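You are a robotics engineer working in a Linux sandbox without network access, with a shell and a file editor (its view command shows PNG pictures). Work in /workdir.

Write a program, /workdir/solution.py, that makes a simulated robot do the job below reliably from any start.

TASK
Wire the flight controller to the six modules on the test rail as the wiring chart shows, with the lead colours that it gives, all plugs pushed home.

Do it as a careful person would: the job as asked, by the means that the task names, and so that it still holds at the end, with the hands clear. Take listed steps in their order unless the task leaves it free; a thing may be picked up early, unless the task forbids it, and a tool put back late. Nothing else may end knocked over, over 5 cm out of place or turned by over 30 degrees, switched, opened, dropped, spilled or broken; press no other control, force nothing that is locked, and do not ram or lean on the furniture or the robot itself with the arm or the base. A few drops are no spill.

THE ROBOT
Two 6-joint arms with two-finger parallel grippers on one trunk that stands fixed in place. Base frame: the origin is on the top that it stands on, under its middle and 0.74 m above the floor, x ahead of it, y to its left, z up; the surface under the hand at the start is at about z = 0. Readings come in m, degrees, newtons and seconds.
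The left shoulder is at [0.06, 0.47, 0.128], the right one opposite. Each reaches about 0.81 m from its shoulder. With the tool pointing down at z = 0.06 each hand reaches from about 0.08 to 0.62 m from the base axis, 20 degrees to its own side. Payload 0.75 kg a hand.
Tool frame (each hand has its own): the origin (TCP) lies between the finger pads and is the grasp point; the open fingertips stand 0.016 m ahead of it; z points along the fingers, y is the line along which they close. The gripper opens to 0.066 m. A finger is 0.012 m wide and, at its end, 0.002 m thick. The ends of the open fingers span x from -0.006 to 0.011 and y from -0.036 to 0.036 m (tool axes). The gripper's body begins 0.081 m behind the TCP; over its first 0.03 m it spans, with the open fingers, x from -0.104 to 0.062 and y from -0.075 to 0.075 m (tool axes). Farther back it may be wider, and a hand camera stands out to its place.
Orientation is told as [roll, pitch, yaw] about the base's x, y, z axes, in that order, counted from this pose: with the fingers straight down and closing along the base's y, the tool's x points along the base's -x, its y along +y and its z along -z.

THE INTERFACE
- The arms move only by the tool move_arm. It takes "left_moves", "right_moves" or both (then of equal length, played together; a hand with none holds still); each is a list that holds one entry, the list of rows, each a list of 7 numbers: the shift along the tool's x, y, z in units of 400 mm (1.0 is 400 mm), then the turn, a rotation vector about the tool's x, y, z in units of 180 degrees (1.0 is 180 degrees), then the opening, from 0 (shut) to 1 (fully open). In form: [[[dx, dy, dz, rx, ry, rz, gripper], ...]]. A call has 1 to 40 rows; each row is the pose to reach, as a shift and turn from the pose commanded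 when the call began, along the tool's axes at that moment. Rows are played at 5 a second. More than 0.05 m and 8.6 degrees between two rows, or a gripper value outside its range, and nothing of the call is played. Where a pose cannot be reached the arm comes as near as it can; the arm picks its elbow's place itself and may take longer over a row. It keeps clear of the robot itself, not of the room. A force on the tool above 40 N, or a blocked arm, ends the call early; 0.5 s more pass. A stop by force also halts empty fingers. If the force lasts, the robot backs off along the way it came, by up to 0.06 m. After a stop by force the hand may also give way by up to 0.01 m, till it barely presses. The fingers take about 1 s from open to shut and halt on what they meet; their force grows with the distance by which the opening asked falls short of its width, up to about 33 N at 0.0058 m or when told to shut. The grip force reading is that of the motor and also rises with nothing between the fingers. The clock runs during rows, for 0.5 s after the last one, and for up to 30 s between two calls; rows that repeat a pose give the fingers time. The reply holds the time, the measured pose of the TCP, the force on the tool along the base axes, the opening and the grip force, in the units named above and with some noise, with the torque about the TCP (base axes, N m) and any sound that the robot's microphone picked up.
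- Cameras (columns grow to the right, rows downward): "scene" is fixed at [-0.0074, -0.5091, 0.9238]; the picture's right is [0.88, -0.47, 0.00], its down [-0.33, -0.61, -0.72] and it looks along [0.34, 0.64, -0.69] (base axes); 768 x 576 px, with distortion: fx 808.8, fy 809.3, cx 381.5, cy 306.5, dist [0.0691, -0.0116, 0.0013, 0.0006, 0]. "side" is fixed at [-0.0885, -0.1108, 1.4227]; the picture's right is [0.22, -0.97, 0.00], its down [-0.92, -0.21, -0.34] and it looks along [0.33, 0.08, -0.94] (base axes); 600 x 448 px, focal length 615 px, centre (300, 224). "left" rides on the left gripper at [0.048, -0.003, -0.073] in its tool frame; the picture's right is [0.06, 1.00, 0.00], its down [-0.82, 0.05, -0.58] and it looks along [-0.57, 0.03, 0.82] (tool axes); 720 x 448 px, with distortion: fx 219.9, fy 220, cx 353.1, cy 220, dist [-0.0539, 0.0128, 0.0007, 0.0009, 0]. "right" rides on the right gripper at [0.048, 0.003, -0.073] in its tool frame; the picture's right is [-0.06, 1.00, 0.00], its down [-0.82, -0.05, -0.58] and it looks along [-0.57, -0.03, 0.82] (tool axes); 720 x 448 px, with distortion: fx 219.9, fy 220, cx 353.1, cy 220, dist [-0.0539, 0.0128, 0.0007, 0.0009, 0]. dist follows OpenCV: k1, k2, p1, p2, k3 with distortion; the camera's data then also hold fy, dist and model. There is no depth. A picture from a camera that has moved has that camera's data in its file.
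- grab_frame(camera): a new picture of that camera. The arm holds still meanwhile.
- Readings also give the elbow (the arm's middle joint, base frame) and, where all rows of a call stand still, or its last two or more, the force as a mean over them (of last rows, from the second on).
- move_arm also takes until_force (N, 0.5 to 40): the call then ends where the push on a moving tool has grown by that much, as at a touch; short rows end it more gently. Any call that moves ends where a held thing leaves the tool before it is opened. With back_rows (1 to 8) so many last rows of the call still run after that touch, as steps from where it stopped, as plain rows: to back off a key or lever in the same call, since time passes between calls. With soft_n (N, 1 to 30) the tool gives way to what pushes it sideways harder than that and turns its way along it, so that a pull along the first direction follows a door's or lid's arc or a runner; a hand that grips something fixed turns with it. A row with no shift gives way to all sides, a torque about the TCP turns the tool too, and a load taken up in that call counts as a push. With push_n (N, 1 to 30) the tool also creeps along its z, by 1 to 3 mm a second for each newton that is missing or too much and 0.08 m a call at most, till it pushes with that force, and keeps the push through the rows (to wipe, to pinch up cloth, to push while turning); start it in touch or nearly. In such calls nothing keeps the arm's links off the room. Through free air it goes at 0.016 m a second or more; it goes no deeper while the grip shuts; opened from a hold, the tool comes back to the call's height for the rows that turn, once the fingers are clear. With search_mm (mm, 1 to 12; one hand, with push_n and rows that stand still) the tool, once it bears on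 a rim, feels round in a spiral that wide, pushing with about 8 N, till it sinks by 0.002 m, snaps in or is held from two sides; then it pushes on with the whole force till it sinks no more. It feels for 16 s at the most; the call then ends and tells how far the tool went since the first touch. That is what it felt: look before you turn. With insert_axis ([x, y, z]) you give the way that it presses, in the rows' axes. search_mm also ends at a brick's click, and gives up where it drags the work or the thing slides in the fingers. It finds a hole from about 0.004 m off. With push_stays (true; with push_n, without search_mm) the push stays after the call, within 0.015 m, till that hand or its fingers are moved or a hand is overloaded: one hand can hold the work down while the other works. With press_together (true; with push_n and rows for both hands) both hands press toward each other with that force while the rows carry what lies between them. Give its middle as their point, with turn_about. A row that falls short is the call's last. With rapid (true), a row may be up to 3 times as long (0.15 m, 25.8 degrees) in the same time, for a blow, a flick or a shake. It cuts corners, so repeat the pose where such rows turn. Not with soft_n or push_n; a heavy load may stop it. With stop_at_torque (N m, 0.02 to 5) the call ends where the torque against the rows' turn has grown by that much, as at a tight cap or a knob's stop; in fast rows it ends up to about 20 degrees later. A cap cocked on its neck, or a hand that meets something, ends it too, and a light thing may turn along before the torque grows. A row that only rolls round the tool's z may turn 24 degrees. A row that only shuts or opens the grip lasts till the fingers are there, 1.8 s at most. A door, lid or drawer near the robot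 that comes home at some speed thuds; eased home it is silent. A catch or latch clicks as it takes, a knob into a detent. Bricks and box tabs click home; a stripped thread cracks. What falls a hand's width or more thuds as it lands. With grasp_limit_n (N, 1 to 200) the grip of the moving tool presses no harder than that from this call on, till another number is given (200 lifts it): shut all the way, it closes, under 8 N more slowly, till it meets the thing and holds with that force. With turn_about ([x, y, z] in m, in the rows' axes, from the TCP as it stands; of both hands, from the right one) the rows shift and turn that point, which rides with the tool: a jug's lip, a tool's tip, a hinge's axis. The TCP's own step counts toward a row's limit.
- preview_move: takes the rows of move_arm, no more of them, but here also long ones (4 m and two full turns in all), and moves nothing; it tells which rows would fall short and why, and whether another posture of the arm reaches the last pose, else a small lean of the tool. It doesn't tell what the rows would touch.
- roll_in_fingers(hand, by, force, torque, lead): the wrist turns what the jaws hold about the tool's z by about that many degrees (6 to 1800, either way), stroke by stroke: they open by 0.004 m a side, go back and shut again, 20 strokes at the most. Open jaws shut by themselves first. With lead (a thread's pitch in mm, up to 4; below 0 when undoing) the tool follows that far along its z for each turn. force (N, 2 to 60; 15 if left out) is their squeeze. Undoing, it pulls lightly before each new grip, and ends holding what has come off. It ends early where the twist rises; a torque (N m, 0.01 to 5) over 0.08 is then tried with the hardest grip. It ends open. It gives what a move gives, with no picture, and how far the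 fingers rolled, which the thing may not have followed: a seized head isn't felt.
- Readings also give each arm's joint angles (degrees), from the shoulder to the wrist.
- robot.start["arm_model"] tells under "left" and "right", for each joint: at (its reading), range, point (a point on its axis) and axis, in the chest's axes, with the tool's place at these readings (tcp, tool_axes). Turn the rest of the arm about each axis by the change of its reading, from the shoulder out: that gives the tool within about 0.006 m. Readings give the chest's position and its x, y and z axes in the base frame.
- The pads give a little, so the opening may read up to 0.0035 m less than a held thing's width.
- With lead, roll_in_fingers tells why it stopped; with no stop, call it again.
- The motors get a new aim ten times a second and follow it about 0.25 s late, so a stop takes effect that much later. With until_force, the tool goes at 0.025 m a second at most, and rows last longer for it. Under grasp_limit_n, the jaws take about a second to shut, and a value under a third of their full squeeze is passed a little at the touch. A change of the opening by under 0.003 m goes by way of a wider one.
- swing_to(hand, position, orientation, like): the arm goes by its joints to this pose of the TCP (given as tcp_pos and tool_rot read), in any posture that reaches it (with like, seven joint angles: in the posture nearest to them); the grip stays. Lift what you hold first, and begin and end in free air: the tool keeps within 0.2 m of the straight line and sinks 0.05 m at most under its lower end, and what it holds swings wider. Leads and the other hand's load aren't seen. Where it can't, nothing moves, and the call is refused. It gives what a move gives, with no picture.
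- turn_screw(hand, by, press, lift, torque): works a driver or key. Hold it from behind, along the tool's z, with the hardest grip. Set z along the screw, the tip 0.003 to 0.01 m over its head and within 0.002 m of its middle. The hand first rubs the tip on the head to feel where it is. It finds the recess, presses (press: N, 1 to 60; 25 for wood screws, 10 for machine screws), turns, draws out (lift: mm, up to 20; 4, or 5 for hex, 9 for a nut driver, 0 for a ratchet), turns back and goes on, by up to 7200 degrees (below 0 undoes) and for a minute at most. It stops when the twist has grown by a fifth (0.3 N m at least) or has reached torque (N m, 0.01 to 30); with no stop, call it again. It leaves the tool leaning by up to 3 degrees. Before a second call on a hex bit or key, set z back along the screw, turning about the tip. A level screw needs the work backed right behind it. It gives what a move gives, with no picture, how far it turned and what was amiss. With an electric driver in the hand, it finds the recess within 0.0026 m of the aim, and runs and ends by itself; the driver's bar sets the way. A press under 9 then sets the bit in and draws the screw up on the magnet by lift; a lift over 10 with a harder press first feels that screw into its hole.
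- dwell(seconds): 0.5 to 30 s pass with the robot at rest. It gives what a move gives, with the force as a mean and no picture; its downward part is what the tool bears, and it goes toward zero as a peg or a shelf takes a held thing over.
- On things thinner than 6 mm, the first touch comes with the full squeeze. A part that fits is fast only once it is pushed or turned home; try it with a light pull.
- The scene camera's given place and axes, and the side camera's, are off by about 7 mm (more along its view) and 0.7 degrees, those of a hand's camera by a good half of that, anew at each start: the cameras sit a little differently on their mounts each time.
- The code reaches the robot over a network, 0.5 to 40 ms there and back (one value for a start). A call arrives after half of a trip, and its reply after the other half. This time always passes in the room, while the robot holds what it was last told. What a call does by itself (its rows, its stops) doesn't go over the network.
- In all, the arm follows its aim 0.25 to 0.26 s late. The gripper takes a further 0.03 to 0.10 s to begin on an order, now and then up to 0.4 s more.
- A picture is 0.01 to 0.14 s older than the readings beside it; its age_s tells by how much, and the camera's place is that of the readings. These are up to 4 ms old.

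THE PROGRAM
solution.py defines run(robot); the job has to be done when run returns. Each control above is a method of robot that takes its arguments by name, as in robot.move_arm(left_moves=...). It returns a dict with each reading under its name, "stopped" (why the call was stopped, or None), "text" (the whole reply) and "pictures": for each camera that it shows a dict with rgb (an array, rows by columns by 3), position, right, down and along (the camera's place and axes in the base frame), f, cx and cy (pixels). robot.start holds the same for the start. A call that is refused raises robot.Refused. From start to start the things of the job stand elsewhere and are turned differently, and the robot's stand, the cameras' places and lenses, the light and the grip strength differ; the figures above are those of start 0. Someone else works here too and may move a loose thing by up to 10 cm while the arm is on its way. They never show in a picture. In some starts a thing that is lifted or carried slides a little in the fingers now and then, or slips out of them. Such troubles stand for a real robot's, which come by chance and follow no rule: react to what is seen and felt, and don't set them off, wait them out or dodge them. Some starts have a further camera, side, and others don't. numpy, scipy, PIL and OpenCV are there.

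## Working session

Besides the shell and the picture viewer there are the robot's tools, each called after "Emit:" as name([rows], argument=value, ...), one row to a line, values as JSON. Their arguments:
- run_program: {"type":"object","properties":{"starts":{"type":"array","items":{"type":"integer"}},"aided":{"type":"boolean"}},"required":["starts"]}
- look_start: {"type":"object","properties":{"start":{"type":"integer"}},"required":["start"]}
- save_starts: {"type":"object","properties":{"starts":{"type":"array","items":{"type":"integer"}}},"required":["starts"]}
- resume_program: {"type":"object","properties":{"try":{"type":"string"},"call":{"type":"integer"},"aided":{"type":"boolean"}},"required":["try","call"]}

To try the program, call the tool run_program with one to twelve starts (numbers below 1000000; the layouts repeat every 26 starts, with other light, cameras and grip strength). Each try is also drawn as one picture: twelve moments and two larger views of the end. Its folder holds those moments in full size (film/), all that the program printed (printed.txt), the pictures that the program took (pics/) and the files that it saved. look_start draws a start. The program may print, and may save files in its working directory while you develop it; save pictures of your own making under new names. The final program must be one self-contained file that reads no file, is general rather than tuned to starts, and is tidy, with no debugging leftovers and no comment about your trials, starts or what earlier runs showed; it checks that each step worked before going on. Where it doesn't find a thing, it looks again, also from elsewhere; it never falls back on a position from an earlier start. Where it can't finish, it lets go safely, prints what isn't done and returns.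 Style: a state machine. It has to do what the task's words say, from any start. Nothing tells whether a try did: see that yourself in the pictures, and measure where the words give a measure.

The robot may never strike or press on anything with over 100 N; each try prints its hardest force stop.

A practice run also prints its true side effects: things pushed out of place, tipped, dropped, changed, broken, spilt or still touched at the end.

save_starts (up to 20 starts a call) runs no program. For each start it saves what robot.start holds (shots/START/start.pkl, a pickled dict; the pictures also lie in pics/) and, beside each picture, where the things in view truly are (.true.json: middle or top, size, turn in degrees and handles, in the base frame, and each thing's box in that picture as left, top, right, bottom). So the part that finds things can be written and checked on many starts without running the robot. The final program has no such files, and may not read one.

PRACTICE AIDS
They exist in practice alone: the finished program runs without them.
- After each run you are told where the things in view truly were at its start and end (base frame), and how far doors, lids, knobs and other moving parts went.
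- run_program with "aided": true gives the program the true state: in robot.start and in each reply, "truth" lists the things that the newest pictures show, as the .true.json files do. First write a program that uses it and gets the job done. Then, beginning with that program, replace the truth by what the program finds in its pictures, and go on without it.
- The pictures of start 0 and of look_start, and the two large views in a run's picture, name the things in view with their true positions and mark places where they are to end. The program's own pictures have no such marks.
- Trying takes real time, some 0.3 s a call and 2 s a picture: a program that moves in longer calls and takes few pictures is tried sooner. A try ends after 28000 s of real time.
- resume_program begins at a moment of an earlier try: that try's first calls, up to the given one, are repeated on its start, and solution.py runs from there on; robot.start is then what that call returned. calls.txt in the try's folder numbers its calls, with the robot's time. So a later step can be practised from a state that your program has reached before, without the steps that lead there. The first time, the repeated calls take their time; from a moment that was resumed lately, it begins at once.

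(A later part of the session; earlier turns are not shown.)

```bash
cd /workdir && cat src/80_job.py
```

```text
# --------------------------------------------------------------------------- the job

OVERVIEWS = [(-0.05, 0.19, 0.16, -15, 0), (-0.07, -0.10, 0.15, -3, 0), (-0.17, -0.15, 0.16, -15, 0),
             (-0.25, -0.04, 0.17, -25, 0), (-0.15, 0.11, 0.17, -20, 0)]
WIDE_VIEWS = [(-0.14, 0.33, 0.17, -15, 0), (0.0, 0.30, 0.17, 0, 0), (-0.03, -0.15, 0.17, 20, -45), (-0.20, -0.24, 0.17, 10, -90)]
CHECK_VIEWS = [(-0.03, y, 0.075, 25, 0) for y in (0.215, 0.135, 0.045, -0.045, -0.135)] + [(-0.04, -0.185, 0.075, 30, -15)]


class Job:
    """The state machine: each state is a method that returns the next one."""

    def __init__(self, robot):
        self.arms = self.left, self.right = Arm(robot, "left"), Arm(robot, "right")
        self.arm, self.wiring, self.home, self.record = self.left, {}, set(), Record()
        self.planner = self.current = self.step = self.plug = self.held = None
        self.steps, self.tries, self.crowded = 0, 0, False

    def run(self, state):
        while state:
            trace("state", self, state.__name__)  #dev
            state = state()

    # -- helpers

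    def rise(self, height=0.11):
        if self.arm.tool[2, 3] < height - 0.02:
            self.arm.move(shifted(self.arm.tool, (0, 0, height - self.arm.tool[2, 3])))

    def park(self):
        self.rise()
        self.arm.move(self.arm.frame @ view_pose(REST[self.arm.name]), grip=1.0, speed=0.24)

    def use(self, arm):
        if arm is not self.arm:
            self.park()
        self.arm = arm
        self.rise()

    def look_from(self, views):
        self.use(self.left)
        pictures = []
        for view in views:
            self.arm.move(view_pose(view), grip=1.0, speed=0.24, rest=1)
            pictures.append(self.arm.look())
        return pictures

    def plugged(self):
        return [(colour, socket) for colour, sockets in self.wiring.items() for socket in sockets if socket in self.home]

    def verify(self):
        """Look closely at the plugs that count as home, and strike off those that aren't."""
        pictures = self.look_from(CHECK_VIEWS)
        for colour, socket in self.plugged():
            plug, score = fit_plug(best_views(pictures, seated(socket)), colour, seated(socket), SEATED_SPREAD)
            gap = seated(socket)[0, 3] - plug[0, 3]
            trace("note", "verify", colour, socket, round(gap * 1000, 1), round(score, 2))  #dev
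            if score < 0.3 or (score > 0.55 and gap > 0.0025):
                self.home.remove(socket)

    def plan_with(self, pictures, margin=0.0):
        """Find the leads in these pictures and pick the next step."""
        plan = Plan(pictures, margin)
        leads = [Lead(plan, colour, sockets, self.home) for colour, sockets in self.wiring.items()]
        self.planner = Planner(self.arms, leads, self.record)
        colours = [colour for colour in self.wiring if self.record.setbacks[colour] < MOST_SETBACKS]
        self.current, self.step = self.planner.next_step(colours, self.current) or (None, None)
        trace("step", self)  #dev

    def let_go(self):
        self.arm.fingers(0.022, rest=3)
        self.arm.move(self.arm.tool @ pose(place=(0, 0, -0.025)), speed=0.05)

    def setback(self, why):
        """Note that a step failed; a lead whose plugs keep failing is to be laid down anew."""
        colour = self.step.lead.colour
        print(f"{colour} lead: {why}")
        trace("note", "SETBACK", colour, why)  #dev
        self.record.setbacks[colour] += 1
        if self.record.setbacks[colour] % 3 == 0:
            self.record.awkward.add(colour)
        return self.scan

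    def see_held(self):
        """Measure how the plug lies in the fingers. False if it doesn't show there as it should."""
        picture = self.arm.look()
        pitch = np.degrees(np.arctan2(self.held[2, 0], -self.held[0, 0]))
        starts = [picture.tool @ pose(euler(180, more - pitch, 180), self.held[:3, 3] * [1, 0, 1]) for more in (0, -12, 12)]
        plug, score = max((fit_plug([picture], self.step.lead.colour, start, HELD_SPREAD) for start in starts), key=lambda fit: fit[1])
        trace("note", "held", show(inverse(picture.tool) @ plug), round(score, 2))  #dev
        if score > 0.5:
            self.held = inverse(picture.tool) @ plug
        return score > 0.65

    def hand_at(self, gap, up=0.0):
        """The hand's pose with the plug's tip so far before its socket."""
        return shifted(seated(self.step.socket, TIP - BODY_HALF[0] + gap), (0, 0, up)) @ inverse(self.held)

    def can_insert(self):
        """Whether the plug, as it now lies in the fingers, can be pushed home."""
        if not self.see_held():
            return False
        hand = self.hand_at(BODY_HALF[0] - TIP)
        hand = shifted(hand, (-0.001, 0, 0))
        return (self.arm.stretch(hand) < MOST_STRETCH + 0.01 and abs(self.held[0, 3] - FINGER_END[0]) < 0.009
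                and has_room(self.arms, hand, 0.02, [seated(socket) for socket in self.home]))

    def tip_miss(self):
        return apply(self.arm.tool @ self.held, (TIP, 0, 0)) - (0, SOCKET_Y[self.step.socket], SOCKET_Z)

    # -- states: getting to know the bench

    def survey(self):
        self.arm = self.right
        for arm in self.arms:
            self.use(arm)
            if not any(find_rail(arm) for _ in range(3)):
                print(f"The {arm.name} hand's camera doesn't find the rail.")
                return self.finish
            self.wiring = self.wiring or read_chart(arm) or {}
        return self.scan if self.wiring else self.reread_chart

    def reread_chart(self):
        self.use(self.left)
        for _ in range(2):
            self.wiring = self.wiring or (find_rail(self.left) and read_chart(self.left)) or {}
        if not self.wiring:
            print("The wiring chart can't be read.")
        return self.scan if self.wiring else self.finish

    def scan(self):
        self.steps += 1
        if len(self.home) == len(SOCKET_Y) or self.steps > MOST_STEPS:
            return self.check
        pictures = self.look_from(OVERVIEWS)
        popped = [arm.has_heard("pop") for arm in self.arms]
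        scores = [max([agreement(picture, colour, seated(socket)) or 0 for picture in best_views(pictures, seated(socket))], default=0)
                  for colour, socket in self.plugged()]
        trace("note", "seated", np.round(scores, 2), popped)  #dev
        if any(popped) or min(scores, default=1) < 0.3:
            self.verify()
        self.plan_with(pictures)
        if self.step is None or any(lead.open and not len(lead.points) for lead in self.planner.all_leads):
            self.plan_with(pictures + self.look_from(WIDE_VIEWS), 0.1)
        if self.step is None:
            self.steps += 5
            self.record.awkward.clear()
            return self.scan
        self.use(self.step.arm)
        return self.pinch if isinstance(self.step, Hoist) else self.inspect

    # -- states: laying a lead down anew

    def pinch(self):
        arm, pinch = self.arm, self.step.pinch
        hand = fingers_at((*pinch.place, PINCH_Z - 0.0005 * min(len(self.record.missed), 4)), pinch.tilt, pinch.yaw)
        arm.move(shifted(hand, (0, 0, 0.10)), shifted(hand, (0, 0, 0.03)), grip=CABLE_OPENING / FULL_OPENING, rest=1)
        aside = cable_aside(arm.look(), self.step.lead.colour, pinch.place, pinch.yaw)
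        if aside is not None:
            for height in (0.018, 0.008, 0.0):
                arm.creep(shifted(hand, (*aside * towards(pinch.yaw + 90), height)))
            arm.fingers(0, rest=3)
            if 0.0004 < arm.opening < 0.003:
                return self.hoist
            self.let_go()
        self.record.missed = np.r_[self.record.missed, [pinch.place]]
        return self.setback("its cable isn't where it was" if aside is None else "the fingers didn't get its cable alone")

    def hoist(self):
        arm, colour = self.arm, self.step.lead.colour
        peel, carry, lay = hoist_path(self.step)
        done = arm.move(*peel, speed=0.08) and arm.move(*carry, speed=0.1, rest=4) and arm.move(*lay, speed=0.06)
        if not done and arm.opening > 0.0004:
            arm.move(shifted(arm.tool, (min(-0.08 - arm.tool[0, 3], 0), 0, 0.04 - arm.tool[2, 3])), speed=0.06)
        self.let_go()
        self.record.hoists[colour] += 1
        self.record.awkward.discard(colour)
        self.record.on_top.add(colour)
        return self.scan if done else self.setback("its cable slipped or caught while it was lifted")

    # -- states: plugging in

    def inspect(self):
        arm, take, colour = self.arm, self.step, self.step.lead.colour
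        hand, back = grasp_on(take.plug, take.tilt), -0.015 * take.plug[:3, 0] * [1, 1, 0]
        arm.move(shifted(hand, (0, 0, 0.10)), shifted(hand, back + (0, 0, 0.06)), grip=PLUG_OPENING / FULL_OPENING, rest=1)
        pictures = [arm.look()]
        fits = [fit_plug(pictures, colour, take.plug @ pose(euler(roll, 0, 0)), LOOSE_SPREAD, (0.006, 0.004, 0.002, 0.001, 0.001))
                for roll in (0, 90)]
        trace("note", "near", *[f"{show(plug)} {score:.2f};" for plug, score in fits])  #dev
        plug, score = fits[int(fits[1][1] > fits[0][1] + 0.03)]
        if score < 0.5:
            return self.setback("its plug isn't where it was")
        arm.move(shifted(grasp_on(plug, take.tilt), (0, 0, 0.024)), speed=0.08, rest=1)
        pictures.append(arm.look())
        plug, score = fit_plug(pictures, colour, plug, LOOSE_SPREAD)
        self.plug = upright(plug)
        trace("note", "close", show(self.plug), round(score, 2))  #dev
        if abs(roll_of(plug)) > 35 or cable_over(pictures[0], colour, self.plug):
            self.record.awkward.add(colour)
            return self.setback("its plug lies on its side or under a cable")
        self.crowded = self.plug[2, 3] < 0.009 and cable_beside(pictures[0], self.plug)
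        return self.grasp

    def grasp(self):
        arm, take = self.arm, self.step
        hand = grasp_on(self.plug, take.tilt, 0.004 if self.crowded else 0.0013)
        for height in (0.017, 0.011, 0.005, 0.001):
            arm.creep(shifted(hand, (0, 0, height)))
        arm.settle(hand, 0.001, 2)
        arm.fingers(0, rest=4)
        self.held = inverse(arm.tool) @ self.plug
        if not 0.0118 < arm.opening < 0.0148:
            arm.look()  #dev
            self.let_go()
            return self.setback("the fingers didn't get its plug squarely")
        if in_socket(self.plug):
            arm.move(shifted(arm.tool, (-0.02, 0, 0)), speed=0.04)
        if not arm.move(shifted(arm.tool, (0, 0, 0.045)), speed=0.06):
            return self.drop_off
        self.tries = 0
        return self.carry if take.direct and not self.crowded and self.can_insert() else self.lay_down

    def carry(self):
        arm = self.arm
        if not (arm.move(self.hand_at(0.04, 0.035), self.hand_at(0.034), speed=0.12) and arm.creep(self.hand_at(0.026))):
            return self.drop_off
        return self.align if self.can_insert() else self.drop_off

    def align(self):
        arm = self.arm
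        for _ in range(3):
            if not all(arm.creep(self.hand_at(gap), slack=0.0012) for gap in (0.019, 0.014, 0.010, 0.006, 0.0025)):
                break
            trace("note", "tip", (self.tip_miss() * 1000).round(1))  #dev
            if np.abs(self.tip_miss()[1:]).max() < 0.0011:
                return self.insert
            arm.move(self.hand_at(0.028), speed=0.05)
        return self.withdraw

    def insert(self):
        arm = self.arm
        arm.creep(self.hand_at(-0.001), slack=0.002)
        arm.look()  #dev
        arm.has_heard("snap")
        arm.play([arm.aim], rest=1, push_n=15, search_mm=3, insert_axis=arm.tool[0, :3].tolist())
        arm.aim = arm.reading
        trace("note", "in", self.step.socket, arm.name, self.step.tilt, (self.tip_miss() * 1000).round(1), "snap" in arm.heard)  #dev
        if not arm.has_heard("snap"):
            arm.look()  #dev
            self.record.misfits[self.step.socket, arm.name, self.step.tilt] += 0.4
            return self.withdraw
        self.home.add(self.step.socket)
        self.record.on_top.clear()
        self.let_go()
        return self.scan

    def withdraw(self):
        self.tries += 1
        self.arm.move(shifted(self.arm.tool, (-0.026 - self.tip_miss()[0], 0, 0)), speed=0.04)
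        return self.align if self.tries < 3 and self.can_insert() else self.drop_off

    def drop_off(self):
        """The plug can't go in as it is held, or has left the fingers."""
        self.setback("its plug didn't go in" if self.arm.opening > 0.004 else "its plug slipped from the fingers")
        return self.lay_down

    def lay_down(self):
        arm, take = self.arm, self.step
        hands = (grasp_on(place, take.tilt) for place in self.planner.plug_places(take))
        hand = next((hand for hand in hands if has_room(self.arms, hand, PLUG_OPENING, self.planner.other_plugs(take.plug)) and arm.reaches(hand)),
                    shifted(grasp_on(self.plug, take.tilt), (-0.04 * in_socket(self.plug), 0, 0)))
        lowest = apply(hand @ self.held, np.r_[PARTS["shell"], PARTS["body"]])[:, 2].min()
        hand = shifted(hand, (0, 0, max(0.001, 0.001 - lowest)))
        if arm.opening > 0.004:
            lifted = shifted(arm.tool, (0, 0, max(0.06 - arm.tool[2, 3], 0)))
            arm.move(lifted, shifted(hand, (0, 0, 0.04)), shifted(hand, (0, 0, 0.008)), speed=0.1) and arm.creep(hand)
        self.let_go()
        return self.scan

    # -- states: the end

    def check(self):
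        self.verify()
        return self.finish if len(self.home) == len(SOCKET_Y) or self.steps > MOST_STEPS else self.scan

    def finish(self):
        self.park()
        missing = [colour for colour in LEADS if not self.home.issuperset(self.wiring.get(colour, [None]))]
        print(f"Not wired: the {', '.join(missing)} lead(s)." if missing else "All six leads are wired.")
        trace("note", "END", self.steps, dict(self.record.hoists), dict(self.record.setbacks))  #dev


def run(robot):
    job = Job(robot)
    job.run(job.survey)
```

```bash
cd /workdir && cat src/00_head.py src/10_geometry.py src/20_picture.py src/40_calibrate.py src/50_rail.py
```

```text
"""Wire the flight controller to the six modules on the test rail, as the wiring chart shows."""
import functools
import itertools
from collections import Counter, namedtuple

import cv2
import numpy as np
from scipy.optimize import least_squares, linear_sum_assignment
from scipy.sparse import coo_matrix
from scipy.sparse.csgraph import connected_components
from scipy.spatial.distance import cdist
from scipy.spatial.transform import Rotation

# The robot (m, s, radians).
FINGERS_DOWN = np.diag([-1.0, 1.0, -1.0])
FULL_OPENING = 0.066
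ROW_TIME, ROW_TURN = 0.2, np.radians(7)
EASY_STRETCH, MOST_STRETCH, HAND_RANGE = 0.92, 0.965, 0.585
TRUNK_RADIUS, FOOT_RADIUS = 0.045, 0.075
FINGER_END = np.array([0.003, 0.0, 0.016])          # middle of the fingers' ends, tool axes
FINGER_OUTLINE = np.array([[-0.010, -0.0002, -0.058], [-0.0025, -0.0002, 0.0163], [0.0085, -0.0002, 0.0165],
                           [0.0085, 0.002, 0.0165], [0.017, 0.028, -0.030], [0.019, 0.07, -0.040]])
JOINT_LEAD = np.radians([[-0.2, -0.9, -0.45, -0.15, -0.3, -0.2], [0.2, 0.2, 0.45, 0.35, 0.2, 0.2]])
LEAD_RANGE = np.radians([0.3, 1.2, 0.6, 0.4, 0.4, 0.3])
ERROR_SPREAD = np.array([1e-5] + [0.035] * 5 + [0.007] * 3 + [0.004] * 2 + [0.008])

# The rail, in its own frame: x = 0 is its face, y = 0 the controller's middle, z = 0 the bench.
PORT_Y = 0.029 * (2.5 - np.arange(6))
MODULE_Y = np.array([0.245, 0.190, 0.135, -0.135, -0.190, -0.245])
SOCKET_Y = np.r_[PORT_Y, MODULE_Y]
SOCKET_Z = 0.021
SOCKET_RIM, SOCKET_MOUTH = np.array([0.0128, 0.0074]), np.array([0.0110, 0.0056])

# A plug, in its own frame: x toward its tip from the middle of its body, y along its width.
BODY_HALF, TIP = np.array([0.010, 0.007, 0.005]), 0.017
CABLE_RADIUS, CABLE_LENGTH, CABLE_STEP, CABLE_STEPS = 0.00175, 0.34, 0.005, 68
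PLAN_STEP, PLAN_Z = 0.001, 0.004

# Paints as they look in white light, and how far (degrees) their hue may stray.
PAINTS = {"red": ((180, 35, 35), 11), "orange": ((235, 115, 38), 11), "yellow": ((205, 168, 25), 13),
          "green": ((50, 140, 68), 22), "blue": ((48, 100, 200), 20), "purple": ((78, 44, 150), 18)}
CONTROLLER_PAINT = (40, 95, 72)
LEADS = ("white", "yellow", "orange", "red", "green", "blue")
LYING_SPREAD = (0.01, 0.01, 0.0005, 0.05, 0.05, 0.4)
LOOSE_SPREAD = (0.005, 0.005, 0.003, 0.3, 0.2, 0.2)
SEATED_SPREAD = (0.004, 0.001, 0.0007, 0.02, 0.03, 0.03)
HELD_SPREAD = (0.003, 0.0004, 0.003, 0.015, 0.2, 0.015)
RAIL_DEPTH, RAIL_END = 0.048, 0.285
BENCH_DEPTH, BENCH_END = 0.43, 0.325
RAIL_BOXES = [((-0.007, -RAIL_END, -0.01), (RAIL_DEPTH + 0.007, RAIL_END, 0.007)),
              ((0.0, -0.267, 0.0), (RAIL_DEPTH, 0.267, 0.046)),
              ((0.008, -0.262, 0.0), (RAIL_DEPTH, 0.262, 0.058)),
              ((0.018, 0.115, 0.0), (RAIL_DEPTH, 0.155, 0.085)), ((0.018, -0.155, 0.0), (RAIL_DEPTH, -0.115, 0.085))]

# Handling.
TILTS = (0, 10, 20, 30)
PLUG_OPENING, CABLE_OPENING, PINCH_Z = 0.024, 0.016, -0.0008
MOST_HOISTS, MOST_SETBACKS, MOST_STEPS = 4, 10, 70
MAP_CORNER, MAP_STEP, MAP_SHAPE = np.array([0.14, 0.48]), 0.004, (170, 240)


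# --------------------------------------------------------------------------- geometry

def pose(rotation=np.eye(3), place=(0, 0, 0)):
    matrix = np.eye(4)
    matrix[:3, :3], matrix[:3, 3] = rotation, place
    return matrix


def turn(vector):
    return cv2.Rodrigues(np.asarray(vector, float))[0]


def turn_vector(rotation):
    return Rotation.from_matrix(rotation).as_rotvec()


def euler(roll, pitch, yaw):
    return Rotation.from_euler("xyz", [roll, pitch, yaw], degrees=True).as_matrix()


def inverse(matrix):
    return pose(matrix[:3, :3].T, -matrix[:3, :3].T @ matrix[:3, 3])


def apply(matrix, points):
    return np.asarray(points) @ matrix[:3, :3].T + matrix[:3, 3]


def shifted(matrix, shift):
    return pose(place=shift) @ matrix


def difference(goal, present):
    """Shift and turn from one pose to another, along the fixed axes."""
    return np.r_[goal[:3, 3] - present[:3, 3], turn_vector(goal[:3, :3] @ present[:3, :3].T)]


def nudged(matrix, step):
    return pose(turn(step[3:]) @ matrix[:3, :3], matrix[:3, 3] + step[:3])


def hand_pose(place, tilt=0.0, yaw=0.0):
    """The fingers point down, leaning forward by tilt, turned about the vertical by yaw (degrees)."""
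    return pose(euler(0, -tilt, yaw) @ FINGERS_DOWN, place)


def wrapped(degrees):
    return (degrees + 180.0) % 360.0 - 180.0


def bearing(vectors):
    """The direction of vectors on the bench, in degrees."""
    return np.degrees(np.arctan2(vectors[..., 1], vectors[..., 0]))


def towards(degrees):
    return np.stack([np.cos(np.radians(degrees)), np.sin(np.radians(degrees))], -1)


def vertex(before, at, after):
    """Where the parabola through three samples has its top, from the middle one."""
    bend = before - 2 * at + after
    return float(np.clip(0.5 * (before - after) / bend, -1, 1)) if bend < 0 else 0.0


# --------------------------------------------------------------------------- pictures

class Picture:
    """A hand camera's picture. Its pose follows the arm's calibration and is told in the arm's frame."""

    def __init__(self, arm, data):
        self.arm, self.rgb = arm, np.ascontiguousarray(data["rgb"])
        self.focal = np.array([data["f"], data.get("fy", data["f"])])
        self.centre = np.array([data["cx"], data["cy"]]) - 0.5
        self.dist = np.array(data.get("dist", np.zeros(5)), float)
        u, _, v = np.linalg.svd(np.stack([data["right"], data["down"], data["along"]], 1))
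        self.read_pose = pose(u @ v, data["position"])
        self.read_tool, self.joints, self.opening = arm.reading, arm.joints, arm.opening
        self.features = self.layers = None
        self.refresh()

    def pose_with(self, errors):
        return self.arm.bend(self.joints, errors[:6]) @ self.read_pose @ pose(turn(errors[6:9]), errors[9:12])

    def refresh(self):
        self.pose = self.arm.frame @ self.pose_with(self.arm.errors)
        self.tool = self.arm.frame @ self.arm.bend(self.joints, self.arm.errors[:6]) @ self.read_tool
        self.clear = self.clear_of_fingers(0.0)
        self.clear_inside = self.clear_of_fingers(0.0012)

    def pixels(self, seen):
        """Pixels of points that are given in the camera's own axes."""
        depth = np.maximum(seen[..., 2], 1e-4)
        x, y = np.clip(seen[..., 0] / depth, -4, 4), np.clip(seen[..., 1] / depth, -4, 4)
        k1, k2, p1, p2, k3 = self.dist
        r2 = x * x + y * y
        gain = 1 + r2 * (k1 + r2 * (k2 + r2 * k3))
        return self.centre + self.focal * np.stack([x * gain + 2 * p1 * x * y + p2 * (r2 + 2 * x * x),
                                                    y * gain + p1 * (r2 + 2 * y * y) + 2 * p2 * x * y], -1)

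    def project(self, points):
        return self.pixels(apply(inverse(self.pose), points))

    def rays(self, pixels):
        """Unit directions through pixels, in the camera's own axes."""
        lens = np.array([[self.focal[0], 0, self.centre[0]], [0, self.focal[1], self.centre[1]], [0, 0, 1]])
        flat = cv2.undistortPointsIter(np.asarray(pixels, float).reshape(-1, 1, 2), lens, self.dist,
                                       None, None, (3, 30, 1e-9))[:, 0]
        rays = np.c_[flat, np.ones(len(flat))]
        return rays / np.linalg.norm(rays, axis=1)[:, None]

    def shows(self, point):
        """Whether a point lies within the picture."""
        seen = apply(inverse(self.pose), point)
        pixel = self.pixels(seen)
        return bool(seen[2] > 0.02 and (pixel > 0).all() and (pixel < self.rgb.shape[1::-1]).all())

    def clear_of_fingers(self, pad):
        """1 where the gripper doesn't hide the room; with a pad, also what lies between its fingers."""
        height, width = self.rgb.shape[:2]
        clear = np.ones((height, width), np.float32)
        for side in (1, -1):
            corners = (FINGER_OUTLINE + [0, self.opening / 2 + pad, 0]) * [1, side, 1]
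            outline = np.concatenate([np.linspace(a, b, 8) for a, b in zip(corners, corners[1:])])
            line = self.project(apply(self.tool, outline))
            edge = width if side > 0 else -1
            line = np.r_[[[line[0, 0], height]], line, [[edge, line[-1, 1]], [edge, height]]]
            cv2.fillPoly(clear, [np.round(line * 8).astype(np.int32)], 0, shift=3)
        return clear

    def sample(self, layer, points):
        """A layer of the picture, read where a grid of points falls; 0 outside it."""
        return read_at(layer, self.project(points))


def read_at(layer, pixels):
    """A layer's values at a list or a grid of pixels; 0 outside it."""
    pixels = np.asarray(pixels, np.float32)
    return cv2.remap(layer, pixels[..., 0], pixels[..., 1], cv2.INTER_LINEAR).reshape(pixels.shape[:-1] + layer.shape[2:])


def grid(origin, across, down, columns, rows):
    """Points of a plane, one for each pixel of a flat view of it."""
    return (np.asarray(origin) + np.arange(columns)[None, :, None] * np.asarray(across)
            + np.arange(rows)[:, None, None] * np.asarray(down))


# --------------------------------------------------------------------------- self-calibration

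def features_of(picture):
    if picture.features is None:
        mask = cv2.erode((picture.clear > 0).astype(np.uint8), np.ones((11, 11)))
        sift = cv2.SIFT_create(contrastThreshold=0.02, enable_precise_upscale=True)
        keys, words = sift.detectAndCompute(cv2.cvtColor(picture.rgb, cv2.COLOR_RGB2GRAY), mask)
        small = [k for k, key in enumerate(keys) if key.size < 9]
        picture.features = (np.array([keys[k].pt for k in small]), words[small]) if len(small) > 2 else ([], [])
    return picture.features


def feature_tracks(pictures, poses):
    """Features seen in three pictures or more: for each sighting its picture, its track and its pixel."""
    found = [features_of(picture) for picture in pictures]
    first = np.cumsum([0] + [len(pixels) for pixels, _ in found])
    usable = [i for i, (pixels, _) in enumerate(found) if len(pixels)]
    rays = {i: pictures[i].rays(found[i][0]) @ poses[i][:3, :3].T for i in usable}
    links = [(0, 0)]
    for i, j in itertools.combinations(usable, 2):
        for best, second in cv2.BFMatcher().knnMatch(found[i][1], found[j][1], 2):
            if best.distance < 0.72 * second.distance:
                normal = np.cross(poses[j][:3, 3] - poses[i][:3, 3], rays[i][best.queryIdx])
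                if abs(normal @ rays[j][best.trainIdx]) < 0.06 * np.linalg.norm(normal):
                    links.append((first[i] + best.queryIdx, first[j] + best.trainIdx))
    graph = coo_matrix((np.ones(len(links)), np.array(links).T), shape=(first[-1] + 1,) * 2)
    track = connected_components(graph, directed=False)[1][:-1]
    shot = np.repeat(np.arange(len(pictures)), np.diff(first))
    counts = np.zeros((len(track) + 1, len(pictures)), int)
    np.add.at(counts, (track, shot), 1)
    keep = ((counts.sum(1) >= 3) & (counts.max(1) == 1))[track]
    pixels = np.concatenate([np.reshape(pixels, (-1, 2)) for pixels, _ in found])
    return shot[keep], np.unique(track[keep], return_inverse=True)[1], pixels[keep]


def summed(index, values):
    total = np.zeros((index.max() + 1,) + values.shape[1:])
    np.add.at(total, index, values)
    return total


def calibrate(arm):
    """Bundle adjustment of the survey pictures: finds the joints' offsets and how the camera sits on the hand.

    Leaves the points that it found in arm.room (base frame). False if the pictures don't bear it out."""
    pictures, errors = arm.survey, arm.errors.copy()

    def poses_with(values):
        return np.array([picture.pose_with(values) for picture in pictures])

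    def misses(poses, points):
        seen = np.einsum("nji,nj->ni", poses[shot, :3, :3], points[track] - poses[shot, :3, 3])
        return pictures[0].pixels(seen) - pixels

    poses = poses_with(errors)
    shot, track, pixels = feature_tracks(pictures, poses)
    if len(shot) < 150:
        return False
    rays = np.einsum("nij,nj->ni", poses[shot, :3, :3], pictures[0].rays(pixels))
    across = np.eye(3) - rays[:, :, None] * rays[:, None, :]
    points = np.linalg.solve(summed(track, across) + 1e-9 * np.eye(3), summed(track, across @ poses[shot, :3, 3:]))[..., 0]
    far = np.linalg.norm(points[track] - poses[shot, :3, 3], axis=1)
    wild = summed(track, (np.linalg.norm(misses(poses, points), axis=1) > 18) | (far > 0.8) | (far < 0.03)) > 0
    keep = ~wild[track]
    if keep.sum() < 150:
        return False
    shot, track, pixels, points = shot[keep], (np.cumsum(~wild) - 1)[track[keep]], pixels[keep], points[~wild]

    for step in range(18):
        miss = misses(poses, points)
        weight = 4 / (1 + (miss ** 2).sum(1) / max(0.3, 5 * 0.75 ** step) ** 2)
        by_error = np.stack([misses(poses_with(errors + d), points) - miss for d in 1e-6 * np.eye(12)], -1) / 1e-6
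        by_point = np.stack([misses(poses, points + d) - miss for d in 1e-6 * np.eye(3)], -1) / 1e-6
        weighted = (by_point * weight[:, None, None]).transpose(0, 2, 1)
        own = np.linalg.inv(summed(track, weighted @ by_point) + 10 * np.eye(3))
        mixed, pull = summed(track, weighted @ by_error), summed(track, weighted @ miss[..., None])
        normal = (np.einsum("n,nai,naj->ij", weight, by_error, by_error) + np.diag(ERROR_SPREAD ** -2.0)
                  - np.einsum("pai,paj->ij", mixed, own @ mixed))
        slope = (np.einsum("n,nai,na->i", weight, by_error, miss) + errors / ERROR_SPREAD ** 2
                 - np.einsum("pai,pa->i", mixed, (own @ pull)[..., 0]))
        change = -np.linalg.solve(normal, slope)
        errors, points = errors + change, points - (own @ (pull + mixed @ change[:, None]))[..., 0]
        poses = poses_with(errors)

    miss = np.linalg.norm(misses(poses, points), axis=1)
    trace("note", f"calibrate {arm.name} {len(pictures)} pics {len(miss)} obs med {np.median(miss):.3f} dq {np.degrees(errors[:9]).round(2)} {(errors[9:]*1000).round(1)}")  #dev
    if np.median(miss) > 0.6:
        return False
    arm.errors, arm.room = errors, points[summed(track, miss > 1) == 0]
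    for picture in pictures:
        picture.refresh()
    return True


# --------------------------------------------------------------------------- the rail

def on_rail(points, margin=0.0):
    return (points[..., 0] > -margin) & (points[..., 0] < RAIL_DEPTH + margin) & (np.abs(points[..., 1]) < RAIL_END + margin)


def paleness(picture):
    return picture.rgb.min(2).astype(np.float32)


def socket_pattern(size, margin):
    """A socket's dark mouth in its pale rim, at so many metres a pixel."""
    half = np.ceil((SOCKET_RIM / 2 + margin) / size).astype(int)
    y, z = np.meshgrid(*[np.abs(np.arange(-n, n + 1)) * size for n in half])

    def inside(extent):
        return np.clip((extent[0] / 2 - y) / size + 0.5, 0, 1) * np.clip((extent[1] / 2 - z) / size + 0.5, 0, 1)

    pattern = 0.25 + 0.75 * inside(SOCKET_RIM) - 0.85 * inside(SOCKET_MOUTH)
    return cv2.GaussianBlur(pattern.astype(np.float32), (0, 0), 0.0005 / size, borderType=cv2.BORDER_REPLICATE)


def spot_controller(picture):
    """The best match to the controller's row of numbered sockets: its score, and the rail's frame in the arm's."""
    size, best = 0.001, (0.0, None)
    face = np.full((31, 175), 0.25, np.float32)
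    socket = socket_pattern(size, 0.001)
    rows, columns = np.array(socket.shape) // 2
    for number, y in enumerate(PORT_Y, 1):
        column = int(round(87 - y / size))
        face[23 - rows:24 + rows, column - columns:column + columns + 1] = socket
        digit = np.zeros((31 * 4, 175 * 4), np.uint8)
        cv2.putText(digit, str(number), (4 * column - 20, 58), cv2.FONT_HERSHEY_SIMPLEX, 2.0, 255, 7)
        face += cv2.resize(digit, face.shape[::-1], interpolation=cv2.INTER_AREA) / np.float32(255)
    face = cv2.GaussianBlur(face, (0, 0), 0.8)
    pale, (x0, y0, _) = paleness(picture), picture.pose[:3, 3]
    for yaw in (-9, -6, -3, 0, 3, 6, 9):
        for ahead in np.arange(0.06, 0.34, 0.005):
            frame = pose(euler(0, 0, yaw), (x0, y0, 0)) @ pose(place=(ahead, 0, 0))
            points = apply(frame, grid((0, 0.25, SOCKET_Z + 0.043), (0, -size, 0), (0, 0, -size), 500, 71))
            scores = cv2.matchTemplate(picture.sample(pale, points), face, cv2.TM_CCOEFF_NORMED)
            _, score, _, (column, row) = cv2.minMaxLoc(scores)
            if score > best[0]:
                best = score, pose(frame[:3, :3], points[row + 23, column + 87] - [0, 0, SOCKET_Z])
    return best


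def sight_sockets(picture):
    """The points of the rail's face where something shows that looks like a socket."""
    size, eye = 0.0004, picture.pose[:3, 3]
    pattern = socket_pattern(size, 0.0002)
    points = grid((0, eye[1] + 0.16, SOCKET_Z + 0.04), (0, -size, 0), (0, 0, -size), 800, 200)
    where = picture.project(points)
    scores = cv2.matchTemplate(read_at(paleness(picture), where), pattern, cv2.TM_CCOEFF_NORMED)
    hidden = (read_at(picture.clear, where) < 0.99).astype(np.float32)
    hidden = cv2.matchTemplate(hidden, np.ones_like(pattern), cv2.TM_CCORR) > 0.5
    peaks = (scores > 0.55) & (scores >= cv2.dilate(scores, np.ones((15, 15)))) & ~hidden
    marks = []
    for row, column in np.argwhere(peaks[1:-1, 1:-1]) + 1:
        offset = [0, vertex(*scores[row, column - 1:column + 2]), vertex(*scores[row - 1:row + 2, column])]
        marks.append(points[row + pattern.shape[0] // 2, column + pattern.shape[1] // 2] - size * np.array(offset))
    return [mark for mark in marks if -eye[0] / ((mark - eye) ** 2).sum() > 2.6]


def set_frame(arm, frame):
    arm.frame = frame
    for picture in arm.survey:
        picture.refresh()


def on_face(eyes, marks, change):
    """Where the rays from eyes through marks meet the rail's face after a change of the frame."""
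    start, ray = apply(change, eyes), (marks - eyes) @ change[:3, :3].T
    return (start - ray * start[:, :1] / ray[:, :1])[:, 1:]


def vote_on_rail(eyes, marks):
    """The change of the frame that brings the most marks onto sockets."""
    best, cell = (0, np.eye(4)), 0.0015
    for yaw, ahead in itertools.product(np.arange(-9, 9.1, 0.5), np.arange(-0.03, 0.031, 0.003)):
        change = pose(euler(0, 0, yaw), marks.mean(0) + (ahead, 0, 0)) @ pose(place=-marks.mean(0))
        y, z = on_face(eyes, marks, change).T
        votes, by_y, by_z = np.histogram2d((SOCKET_Y - y[:, None]).ravel(), np.repeat(SOCKET_Z - z, len(SOCKET_Y)),
                                           (np.arange(-0.075, 0.075, cell), np.arange(-0.015, 0.015, cell)))
        _, count, _, (column, row) = cv2.minMaxLoc(cv2.GaussianBlur(votes, (0, 0), 1.2))
        if count > best[0]:
            best = count, shifted(change, (0, by_y[row] + cell / 2, by_z[column] + cell / 2))
    return best[1]


def fit_rail(arm):
    """Move the arm's frame till the sockets in its survey pictures lie where the rail has them. True if they do."""
    foot = arm.points[0] * [1, 1, 0]
    for reach in (None, 0.004, 0.002):
        sightings = [(picture.pose[:3, 3], mark) for picture in arm.survey for mark in sight_sockets(picture)]
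        if len(sightings) < 8:
            return False
        eyes, marks = np.array(sightings).transpose(1, 0, 2)
        if reach is None:
            set_frame(arm, vote_on_rail(eyes, marks) @ arm.frame)
            continue
        sockets = np.c_[SOCKET_Y[np.abs(marks[:, 1:2] - SOCKET_Y).argmin(1)], np.full(len(marks), SOCKET_Z)]
        near = np.linalg.norm(marks[:, 1:] - sockets, axis=1) < 1.5 * reach
        if near.sum() < 8:
            return False
        eyes, marks, sockets = eyes[near], marks[near], sockets[near]
        fineness = -eyes[:, :1] / ((marks - eyes) ** 2).sum(1)[:, None] / 0.002

        def misses(step):
            change = nudged(np.eye(4), step)
            return np.r_[((on_face(eyes, marks, change) - sockets) * fineness).ravel(), apply(change @ arm.frame, foot)[2] / 0.001]

        fit = least_squares(misses, np.zeros(6), loss="cauchy", f_scale=reach / 0.002, x_scale=0.001)
        set_frame(arm, nudged(np.eye(4), fit.x) @ arm.frame)
    good = np.hypot(*fit.fun[:-1].reshape(-1, 2).T) < 2
    trace("note", f"rail {arm.name} {len(near)} seen {len(good)} near {good.sum()} good rms {fit.fun[:-1].reshape(-1, 2)[good].std(0).round(2)} frame {difference(inverse(arm.frame), np.eye(4)).round(4)}")  #dev
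    return good.sum() >= 10 and len(set(sockets[good, 0])) >= 4
```

```bash
cd /workdir && cat src/65_chart.py src/70_survey.py src/75_grasps.py dev.py build.py
```

```text
# --------------------------------------------------------------------------- the chart

def mosaic(pictures, points):
    """The colour at each point of a grid: the median of the pictures that show it, NaN where none does."""
    stack = []
    for picture in pictures:
        clear = picture.sample(cv2.erode(picture.clear, np.ones((7, 7))), points) > 0.99
        stack.append(np.where(clear[..., None], picture.sample(picture.rgb, points) / picture.arm.white, np.inf))
    stack = np.sort(np.array(stack, np.float32), 0)
    count = np.isfinite(stack).sum(0)
    return np.where(count > 0, np.take_along_axis(stack, np.maximum(count[None] - 1, 0) // 2, 0)[0], np.nan)


def chart_plane(points):
    """The leaning board behind the rail: its frame, with x to the right and y down. None if there is none."""
    points = points[(points[:, 0] > RAIL_DEPTH) & (points[:, 0] < 0.35) & (np.abs(points[:, 1]) < RAIL_END) & (points[:, 2] > 0.03)]
    if len(points) < 12:
        return None
    terms = np.c_[np.ones(len(points)), points[:, 1:]]
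    picks = np.random.default_rng(0).integers(len(points), size=(300, 3))
    near = max((np.abs(terms @ np.linalg.lstsq(terms[pick], points[pick, 0])[0] - points[:, 0]) < 0.003 for pick in picks), key=sum)
    if near.sum() < 10:
        return None
    foot, by_y, by_z = np.linalg.lstsq(terms[near], points[near, 0])[0]
    normal, right = np.array([1, -by_y, -by_z]), np.array([-by_y, -1, 0])
    axes = np.array([right, np.cross(normal, right), normal])
    return pose((axes / np.linalg.norm(axes, axis=1)[:, None]).T, (foot, 0, 0))


def usual_colour(patch):
    """The colour that most of a patch has, lettering aside. None if too little of it was seen."""
    colours = patch.reshape(-1, 3)
    colours = colours[np.isfinite(colours[:, 0])]
    if len(colours) < max(10, 0.3 * patch.size / 3):
        return None
    colours = colours[::1 + len(colours) // 400]
    alike = np.linalg.norm(colours[:, None] - colours, axis=2) < 25
    return np.median(colours[alike[alike.sum(1).argmax()]], 0)


def pair_up(these, those):
    """For each of these colours the index of its like among those, or None if one has no like."""
    if any(colour is None for colour in [*these, *those]):
        return None
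    looks = []
    for colours in (np.array(these), np.array(those)):
        colour, light = tint(colours), colours.max(1) / colours.max()
        strength = ramp(np.abs(colour), 0.08, 0.2)
        looks.append(np.c_[strength * np.cos(np.angle(colour)), strength * np.sin(np.angle(colour)), (1 - strength) * (light - 0.5)])
    unlike = np.linalg.norm(looks[0][:, None] - looks[1], axis=2)
    rows, columns = linear_sum_assignment(unlike)
    trace("note", "pair", columns, unlike[rows, columns].round(2))  #dev
    return columns if unlike[rows, columns].max() < 0.5 else None


def read_chart(arm):
    """The wiring as {lead colour: (controller socket, module socket)}, or None if the pictures don't tell it."""
    board = chart_plane(apply(arm.frame, arm.room))
    if board is None:
        return None
    flat = mosaic([picture for picture in arm.survey if picture.pose[2, 3] > 0.2],
                  apply(board, grid((-0.3, -0.4, 0), (0.001, 0, 0), (0, 0.001, 0), 600, 390)))
    colour = tint(np.nan_to_num(flat))
    green = (np.abs(colour) > 0.12) & (np.abs(np.angle(colour / tint(CONTROLLER_PAINT))) < 0.5)
    band = cv2.morphologyEx(green.astype(np.uint8), cv2.MORPH_CLOSE, np.ones((9, 9)))
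    boxes = cv2.connectedComponentsWithStats(cv2.morphologyEx(band, cv2.MORPH_OPEN, np.ones((15, 15))))[2][1:]
    boxes = [box for box in boxes if 2.5 * box[2] < box[3] and box[3] > 120 and box[4] > 0.7 * box[2] * box[3]]
    trace("note", "band", boxes)  #dev
    if len(boxes) != 1:
        return None
    left, top, width, height, _ = boxes[0]
    rows, half = np.round(top + (np.arange(6) + 0.5) * height / 6).astype(int), int(height / 6 * 0.36)
    right = left + width + 8
    painted = np.mean([np.abs(colour[row - half:row + half, right:]) > 0.15 for row in rows], (0, 1)) > 0.3
    start, columns = right + painted.argmax(), right + np.flatnonzero(painted[:painted.argmax() + 3 * half * 3])
    if start < right + 30:
        return None
    stripes = [usual_colour(flat[row - 2:row + 3, right:start - 8]) for row in rows]
    labels = [usual_colour(flat[row - half:row + half, columns]) for row in rows]
    near = [picture for picture in arm.survey if picture.pose[2, 3] < 0.2]
    modules = [usual_colour(mosaic([picture for picture in near if abs(picture.pose[1, 3] - y) < 0.12],
                                   grid((0, y + 0.017, SOCKET_Z + 0.008), (0, -0.001, 0), (0, 0, -0.001), 35, 18))) for y in MODULE_Y]
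    leads = pair_up(stripes, [np.array(PAINTS[name][0] if name in PAINTS else (220, 220, 220)) for name in LEADS])
    ends = pair_up(labels, modules)
    if leads is None or ends is None:
        return None
    return {LEADS[lead]: (port, len(PORT_Y) + int(end)) for port, (lead, end) in enumerate(zip(leads, ends))}


# --------------------------------------------------------------------------- finding the rail

# Views as (x, y, z, tilt, yaw): the first ones in the base frame, high over the bench; the near ones at the rail.
REST = {"left": (0.28, 0.47, 0.22, 0, 0), "right": (0.30, -0.36, 0.22, 0, 0)}
FIRST_VIEWS = {
    "left": [(0.36, 0.40, 0.22, 15, -20), (0.30, 0.32, 0.16, 25, 0), (0.40, 0.30, 0.22, 0, 0), (0.41, 0.17, 0.22, 10, 0),
             (0.38, 0.08, 0.20, 10, 0), (0.41, 0.20, 0.15, 10, 0), (0.30, 0.20, 0.24, 35, 0), (0.24, 0.25, 0.15, 20, 10)],
    "right": [(0.36, -0.20, 0.25, 15, 30), (0.30, -0.10, 0.18, 25, 15), (0.41, -0.10, 0.15, 15, 0),
              (0.33, -0.03, 0.19, 10, -10), (0.38, 0.02, 0.14, 25, 35), (0.32, 0.07, 0.15, 30, 45),
              (0.33, -0.02, 0.22, 35, 35)]}
NEAR_VIEWS = {
    "left": [(-0.10, 0.005, 0.10, 35, 30), (-0.06, -0.115, 0.14, 20, 25), (-0.03, -0.175, 0.075, 25, 0),
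             (-0.03, -0.095, 0.075, 25, 0), (-0.03, 0.005, 0.075, 25, 0), (-0.10, 0.085, 0.10, 35, -30),
             (-0.03, 0.105, 0.075, 25, 0), (-0.03, 0.195, 0.075, 25, 0), (-0.04, 0.185, 0.12, 25, -15)],
    "right": [(-0.06, -0.13, 0.09, 25, 30), (-0.04, -0.17, 0.075, 25, 10), (-0.03, -0.215, 0.075, 25, 0),
              (-0.10, -0.235, 0.09, 35, -25), (-0.03, -0.275, 0.075, 25, 0), (-0.06, -0.30, 0.09, 30, 30)]}


def view_pose(view):
    return hand_pose(view[:3], *view[3:])


def take_views(arm, views):
    for view in views:
        if arm.reaches(view_pose(view)) and arm.move(view_pose(view), rest=1):
            arm.survey.append(arm.look())
        else:  #dev
            trace("note", "view missed", view)  #dev


def find_rail(arm):
    """Look over the bench, calibrate the arm and tie its frame to the rail. True if that worked."""
    set_frame(arm, np.eye(4))
    count = len(arm.survey)
    take_views(arm, FIRST_VIEWS[arm.name])
    if not calibrate(arm):
        return False
    score, rail = max((spot_controller(picture) for picture in arm.survey[max(count, len(arm.survey) - 3):]), key=lambda found: found[0])
    trace("note", "controller", score, rail[:3, 3])  #dev
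    if score < 0.55:
        return False
    set_frame(arm, inverse(rail))
    take_views(arm, NEAR_VIEWS[arm.name])
    if not (calibrate(arm) and fit_rail(arm)):
        return False
    learn_colours(arm)
    return True


# --------------------------------------------------------------------------- where a hand fits

CHART_BOX = (pose(euler(0, 30, 0), (0.07, 0, 0)), (0, -0.21, 0), (0.03, 0.235, 0.32))


def hand_points(opening):
    """Points on the fingers, the camera and the gripper's body, in tool axes."""
    points = [(x, side * (opening / 2 + y), FINGER_END[2] - up)
              for up in (0, 0.005, 0.01, 0.017, 0.025, 0.035, 0.045, 0.056) for side in (1, -1)
              for x in np.linspace(-0.0025 - 0.1 * up, 0.0085 + 0.18 * up, 3) for y in np.linspace(0, 0.002 + 0.57 * up, 3)]
    points += itertools.product((0.035, 0.05, 0.065), (-0.02, 0, 0.02), (-0.062,))
    points += itertools.product((-0.02, 0.02), (-0.075, -0.04, 0.04, 0.075), (-0.05,))
    points += itertools.product((-0.104, -0.06), (-0.035, 0, 0.035), (-0.081, -0.11))
    return np.array(points)


def gap_to(points, frame, low, high):
    """The least distance from some points to a box; below 0 if one lies within it."""
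    local = apply(inverse(frame), points)
    beyond = np.maximum(np.subtract(low, local), local - high)
    return float(np.min(np.linalg.norm(np.maximum(beyond, 0), axis=1) + np.minimum(beyond.max(1), 0)))


def has_room(arms, hand, opening, plugs=()):
    """Whether the hand, there and on its way down, stays off the rail, the chart, the robot and these plugs."""
    points = apply(hand, hand_points(opening))
    points = np.concatenate([points + [0, 0, up] for up in (0, 0.008, 0.016, 0.024)])
    gaps = [gap_to(points, np.eye(4), *box) for box in RAIL_BOXES] + [gap_to(points, *CHART_BOX)]
    gaps += [gap_to(points, plug, (-TIP, -0.007, -0.005), (0.012, 0.007, 0.005)) for plug in plugs]
    gaps += [distances(points, place[None]).min() - radius for place, radius in posts(arms)]
    return min(gaps) > 0


def posts(arms):
    """The robot's trunk and the feet of its arms, as places on the bench with their radii."""
    return [(arms[0].frame[:2, 3], TRUNK_RADIUS)] + [(arm.shoulder[:2], FOOT_RADIUS) for arm in arms]


def fingers_at(place, tilt, yaw):
    """The hand's pose with the middle of its fingers' ends at a place."""
    return hand_pose(place, tilt, yaw) @ pose(place=-FINGER_END)


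def grasp_on(plug, tilt, floor=0.0013):
    """The hand's pose with its fingers on both sides of a plug's body, their ends at least so far over the bench."""
    place = apply(plug, (-0.002, 0, 0))
    place[2] = max(place[2] - 0.002, floor + 0.0052 * np.sin(np.radians(abs(tilt))))
    return fingers_at(place, tilt, heading_of(plug))


def cable_beside(picture, plug):
    """Whether a cable lies where the fingers would close on a plug."""
    sides = np.concatenate([grid((-0.0085, side * 0.0095, 0), (0.001, 0, 0), (0, side * 0.001, 0), 14, 7) for side in (1, -1)])
    points = apply(pose(euler(0, 0, heading_of(plug)), (*plug[:2, 3], CABLE_RADIUS)), sides)
    paint = np.max([picture.sample(shades(picture)[colour] * picture.clear, points) for colour in LEADS], 0)
    trace("note", "beside", (paint > 0.5).sum())  #dev
    return (paint > 0.5).sum() > 3


def cable_over(picture, colour, plug):
    """Whether a cable of another colour lies on a plug."""
    top = apply(plug, grid((-0.015, -0.005, BODY_HALF[2]), (0.001, 0, 0), (0, 0.001, 0), 24, 11))
    top = top[np.abs(apply(inverse(plug), top)[..., 1]) < np.interp(apply(inverse(plug), top)[..., 0], (-0.010, -0.009), (0.0012, 0.006))]
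    paint = np.max([picture.sample(shades(picture)[other], top) for other in LEADS if other != colour], 0)
    trace("note", "over", (paint > 0.6).mean().round(2))  #dev
    return (paint > 0.6).mean() > 0.08


def cable_aside(picture, colour, place, yaw):
    """How far a cable lies to the left of a place, across a direction. None if it isn't there."""
    across = np.arange(-0.008, 0.0081, 0.0005)
    points = apply(pose(euler(0, 0, yaw), (*place, CABLE_RADIUS)), grid((-0.003, across[0], 0), (0, 0.0005, 0), (0.001, 0, 0), len(across), 7))
    paint = np.convolve(picture.sample(shades(picture)[colour], points).mean(0), np.ones(5) / 5, "same")
    trace("note", "aside", across[paint.argmax()].round(4), paint.max().round(2))  #dev
    return across[(paint - 10 * np.abs(across)).argmax()] if paint.max() > 0.25 else None


# ---- dev only
import pickle, time, os
np.set_printoptions(suppress=True, linewidth=200)
_LOG = []; _T0 = time.time()
def show(T): return f"{(T[:3,3]*1000).round(1)} {Rotation.from_matrix(T[:3,:3]).as_euler('xyz',degrees=True).round(1)}"
def trace(kind, *a):
    if not _LOG: _LOG.extend([open('log.txt', 'w') if not os.environ.get('OFFLINE') else None, 0, 0])
    f = _LOG[0]
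    if f is None:
        if kind == 'note': print(*a)
        return
    if kind == 'state':
        job, name = a
        f.write(f'== {name} call {_LOG[1]} t {time.time() - _T0:.0f}\n')
        if name in ('scan', 'check'): keep(f'{_LOG[1]:04d}_{name}', job)
    elif kind == 'move':
        arm = a[0]; _LOG[1] += 1; t = arm.tool
        r = Rotation.from_matrix(t[:3, :3] @ FINGERS_DOWN).as_euler('xyz', degrees=True)
        extra = ' | '.join(l for l in arm.text.split('\n') if not l.startswith(('left', 'right', 'chest', 'time_s')))
        extra = extra.replace('; the commanded pose is now the measured one', '')
        a = (a[0], a[1], {k: v for k, v in a[2].items() if k != 'insert_axis'})
        f.write(f"{_LOG[1]} mv {arm.name[0]} n{a[1]} {(t[:3, 3] * 1000).round(1)} {r.round(1)} e{(difference(arm.aim, arm.reading)[:3] * 1000).round(1)} F{arm.force} op{arm.opening*1000:.1f} sq{arm.squeeze} {a[2] or ''} {extra}\n")
    elif kind == 'picture':
        p = a[0]; _LOG[1] += 1; _LOG[2] += 1
        os.makedirs('pk', exist_ok=True)
        d = dict(p.__dict__); d.update(arm=p.arm.name, errors=p.arm.errors, frame=p.arm.frame, white=p.arm.white, mat=p.arm.mat, clear=None, clear_inside=None, rgb=cv2.imencode('.png', p.rgb)[1])
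        pickle.dump(d, open(f'pk/{_LOG[1]:04d}.pkl', 'wb'))
        f.write(f"{_LOG[1]} pic {p.arm.name}\n")
    elif kind == 'lead':
        with open('leads.txt', 'a') as g: g.write(a[0].name[0] + ' ' + ' '.join(f'{v:.3f}' for v in np.degrees(np.r_[a[0].joints, a[1], a[2]])) + '\n')
    elif kind == 'step':
        job = a[0]; s = job.step
        d = dict(leads=[(l.colour, l.course, l.ends) for l in job.planner.all_leads], text='none')
        if isinstance(s, Take): d.update(text=f'{job.current}: take {s.lead.colour} {s.socket} {s.arm.name[0]} {s.tilt} {"" if s.direct else "relay"}', marks=[s.plug[:2, 3], seated(s.socket)[:2, 3]])
        if isinstance(s, Hoist): d.update(text=f'{job.current}: lift {s.lead.colour} {s.arm.name[0]} yaw {s.pinch.yaw:.0f} to {s.heading}', marks=[s.pinch.place, s.place, s.place + s.pinch.hang * towards(s.heading)])
        f.write(f"# step {d['text']} {np.round(np.array(d.get('marks', [])) * 1000).astype(int).tolist()}\n")
        os.makedirs('steps', exist_ok=True); pickle.dump(d, open(f'steps/{_LOG[1]:04d}.pkl', 'wb'))
    elif kind == 'call':
        _LOG[1] += 1
    else:
        f.write('# ' + ' '.join(map(str, a)) + '\n')
    f.flush()


def keep(name, *things):
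    """state for resume_program"""
    import copy, io
    class P(pickle.Pickler):
        def persistent_id(self, o):
            if hasattr(o, 'move_arm') and not isinstance(o, type): return 'robot'
            if isinstance(o, (Planner, Take, Hoist)): return 'none'
        def reducer_override(self, o):
            if isinstance(o, type) and o.__name__ in globals() and globals()[o.__name__] is o: return eval, (f'__import__("builtins")._G["{o.__name__}"]',)
            if isinstance(o, Picture):
                d = dict(o.__dict__); d.update(rgb=np.zeros((448, 720, 3), 'u1')[:1, :1], layers=None, features=None, clear=None, clear_inside=None)
                return object.__new__, (Picture,), d
            return NotImplemented
    os.makedirs('state', exist_ok=True)
    P(open(f'state/{name}.pkl', 'wb')).dump(things)
def recall(robot, path):
    import builtins; builtins._G = globals()
    class U(pickle.Unpickler):
        def persistent_load(self, pid): return robot if pid == 'robot' else None
    return U(open(path, 'rb')).load()
def revive(robot, path):
    """a fresh Job with what a kept one knew"""
    old = recall(robot, path)[0]; job = Job(robot)
    for new, was in ((job.left, old.left), (job.right, old.right)):
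        for k in ('errors', 'frame', 'lead', 'way', 'white', 'mat', 'room', 'aim', 'grip', 'joints', 'reading'): setattr(new, k, getattr(was, k))
        if 'move_arm' in dir(robot): new.read(robot.start)
    job.arm = job.left if old.arm is old.left else job.right
    for k in ('wiring', 'home', 'record', 'current'):
        if hasattr(old, k) and hasattr(job, k): setattr(job, k, getattr(old, k))
    job.home = set(job.home)
    return job
def _run(self, state):
    import traceback; faults = 0
    while state:
        trace("state", self, state.__name__)
        try: state = state()
        except Exception:
            faults += 1; trace('note', 'FAULT', traceback.format_exc()); print('FAULT', traceback.format_exc()[-300:])
            if faults > 3 or not self.wiring: raise
            self.let_go(); state = self.scan
Job.run = _run
"""build.py [final | lib | extra files...]"""
import sys, glob, re
args=sys.argv[1:]
src=''.join(open(f).read() for f in sorted(glob.glob('/workdir/src/*.py')))
open('/workdir/sol.py','w').write(src+open('/workdir/dev.py').read())
if args==['final']:
    open('/workdir/solution.py','w').write(''.join(l for l in src.splitlines(True) if not l.rstrip().endswith('#dev')))
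elif args!=['lib']:
    open('/workdir/solution.py','w').write(src+open('/workdir/dev.py').read()+''.join('\n\n'+open(f).read() for f in args))
```

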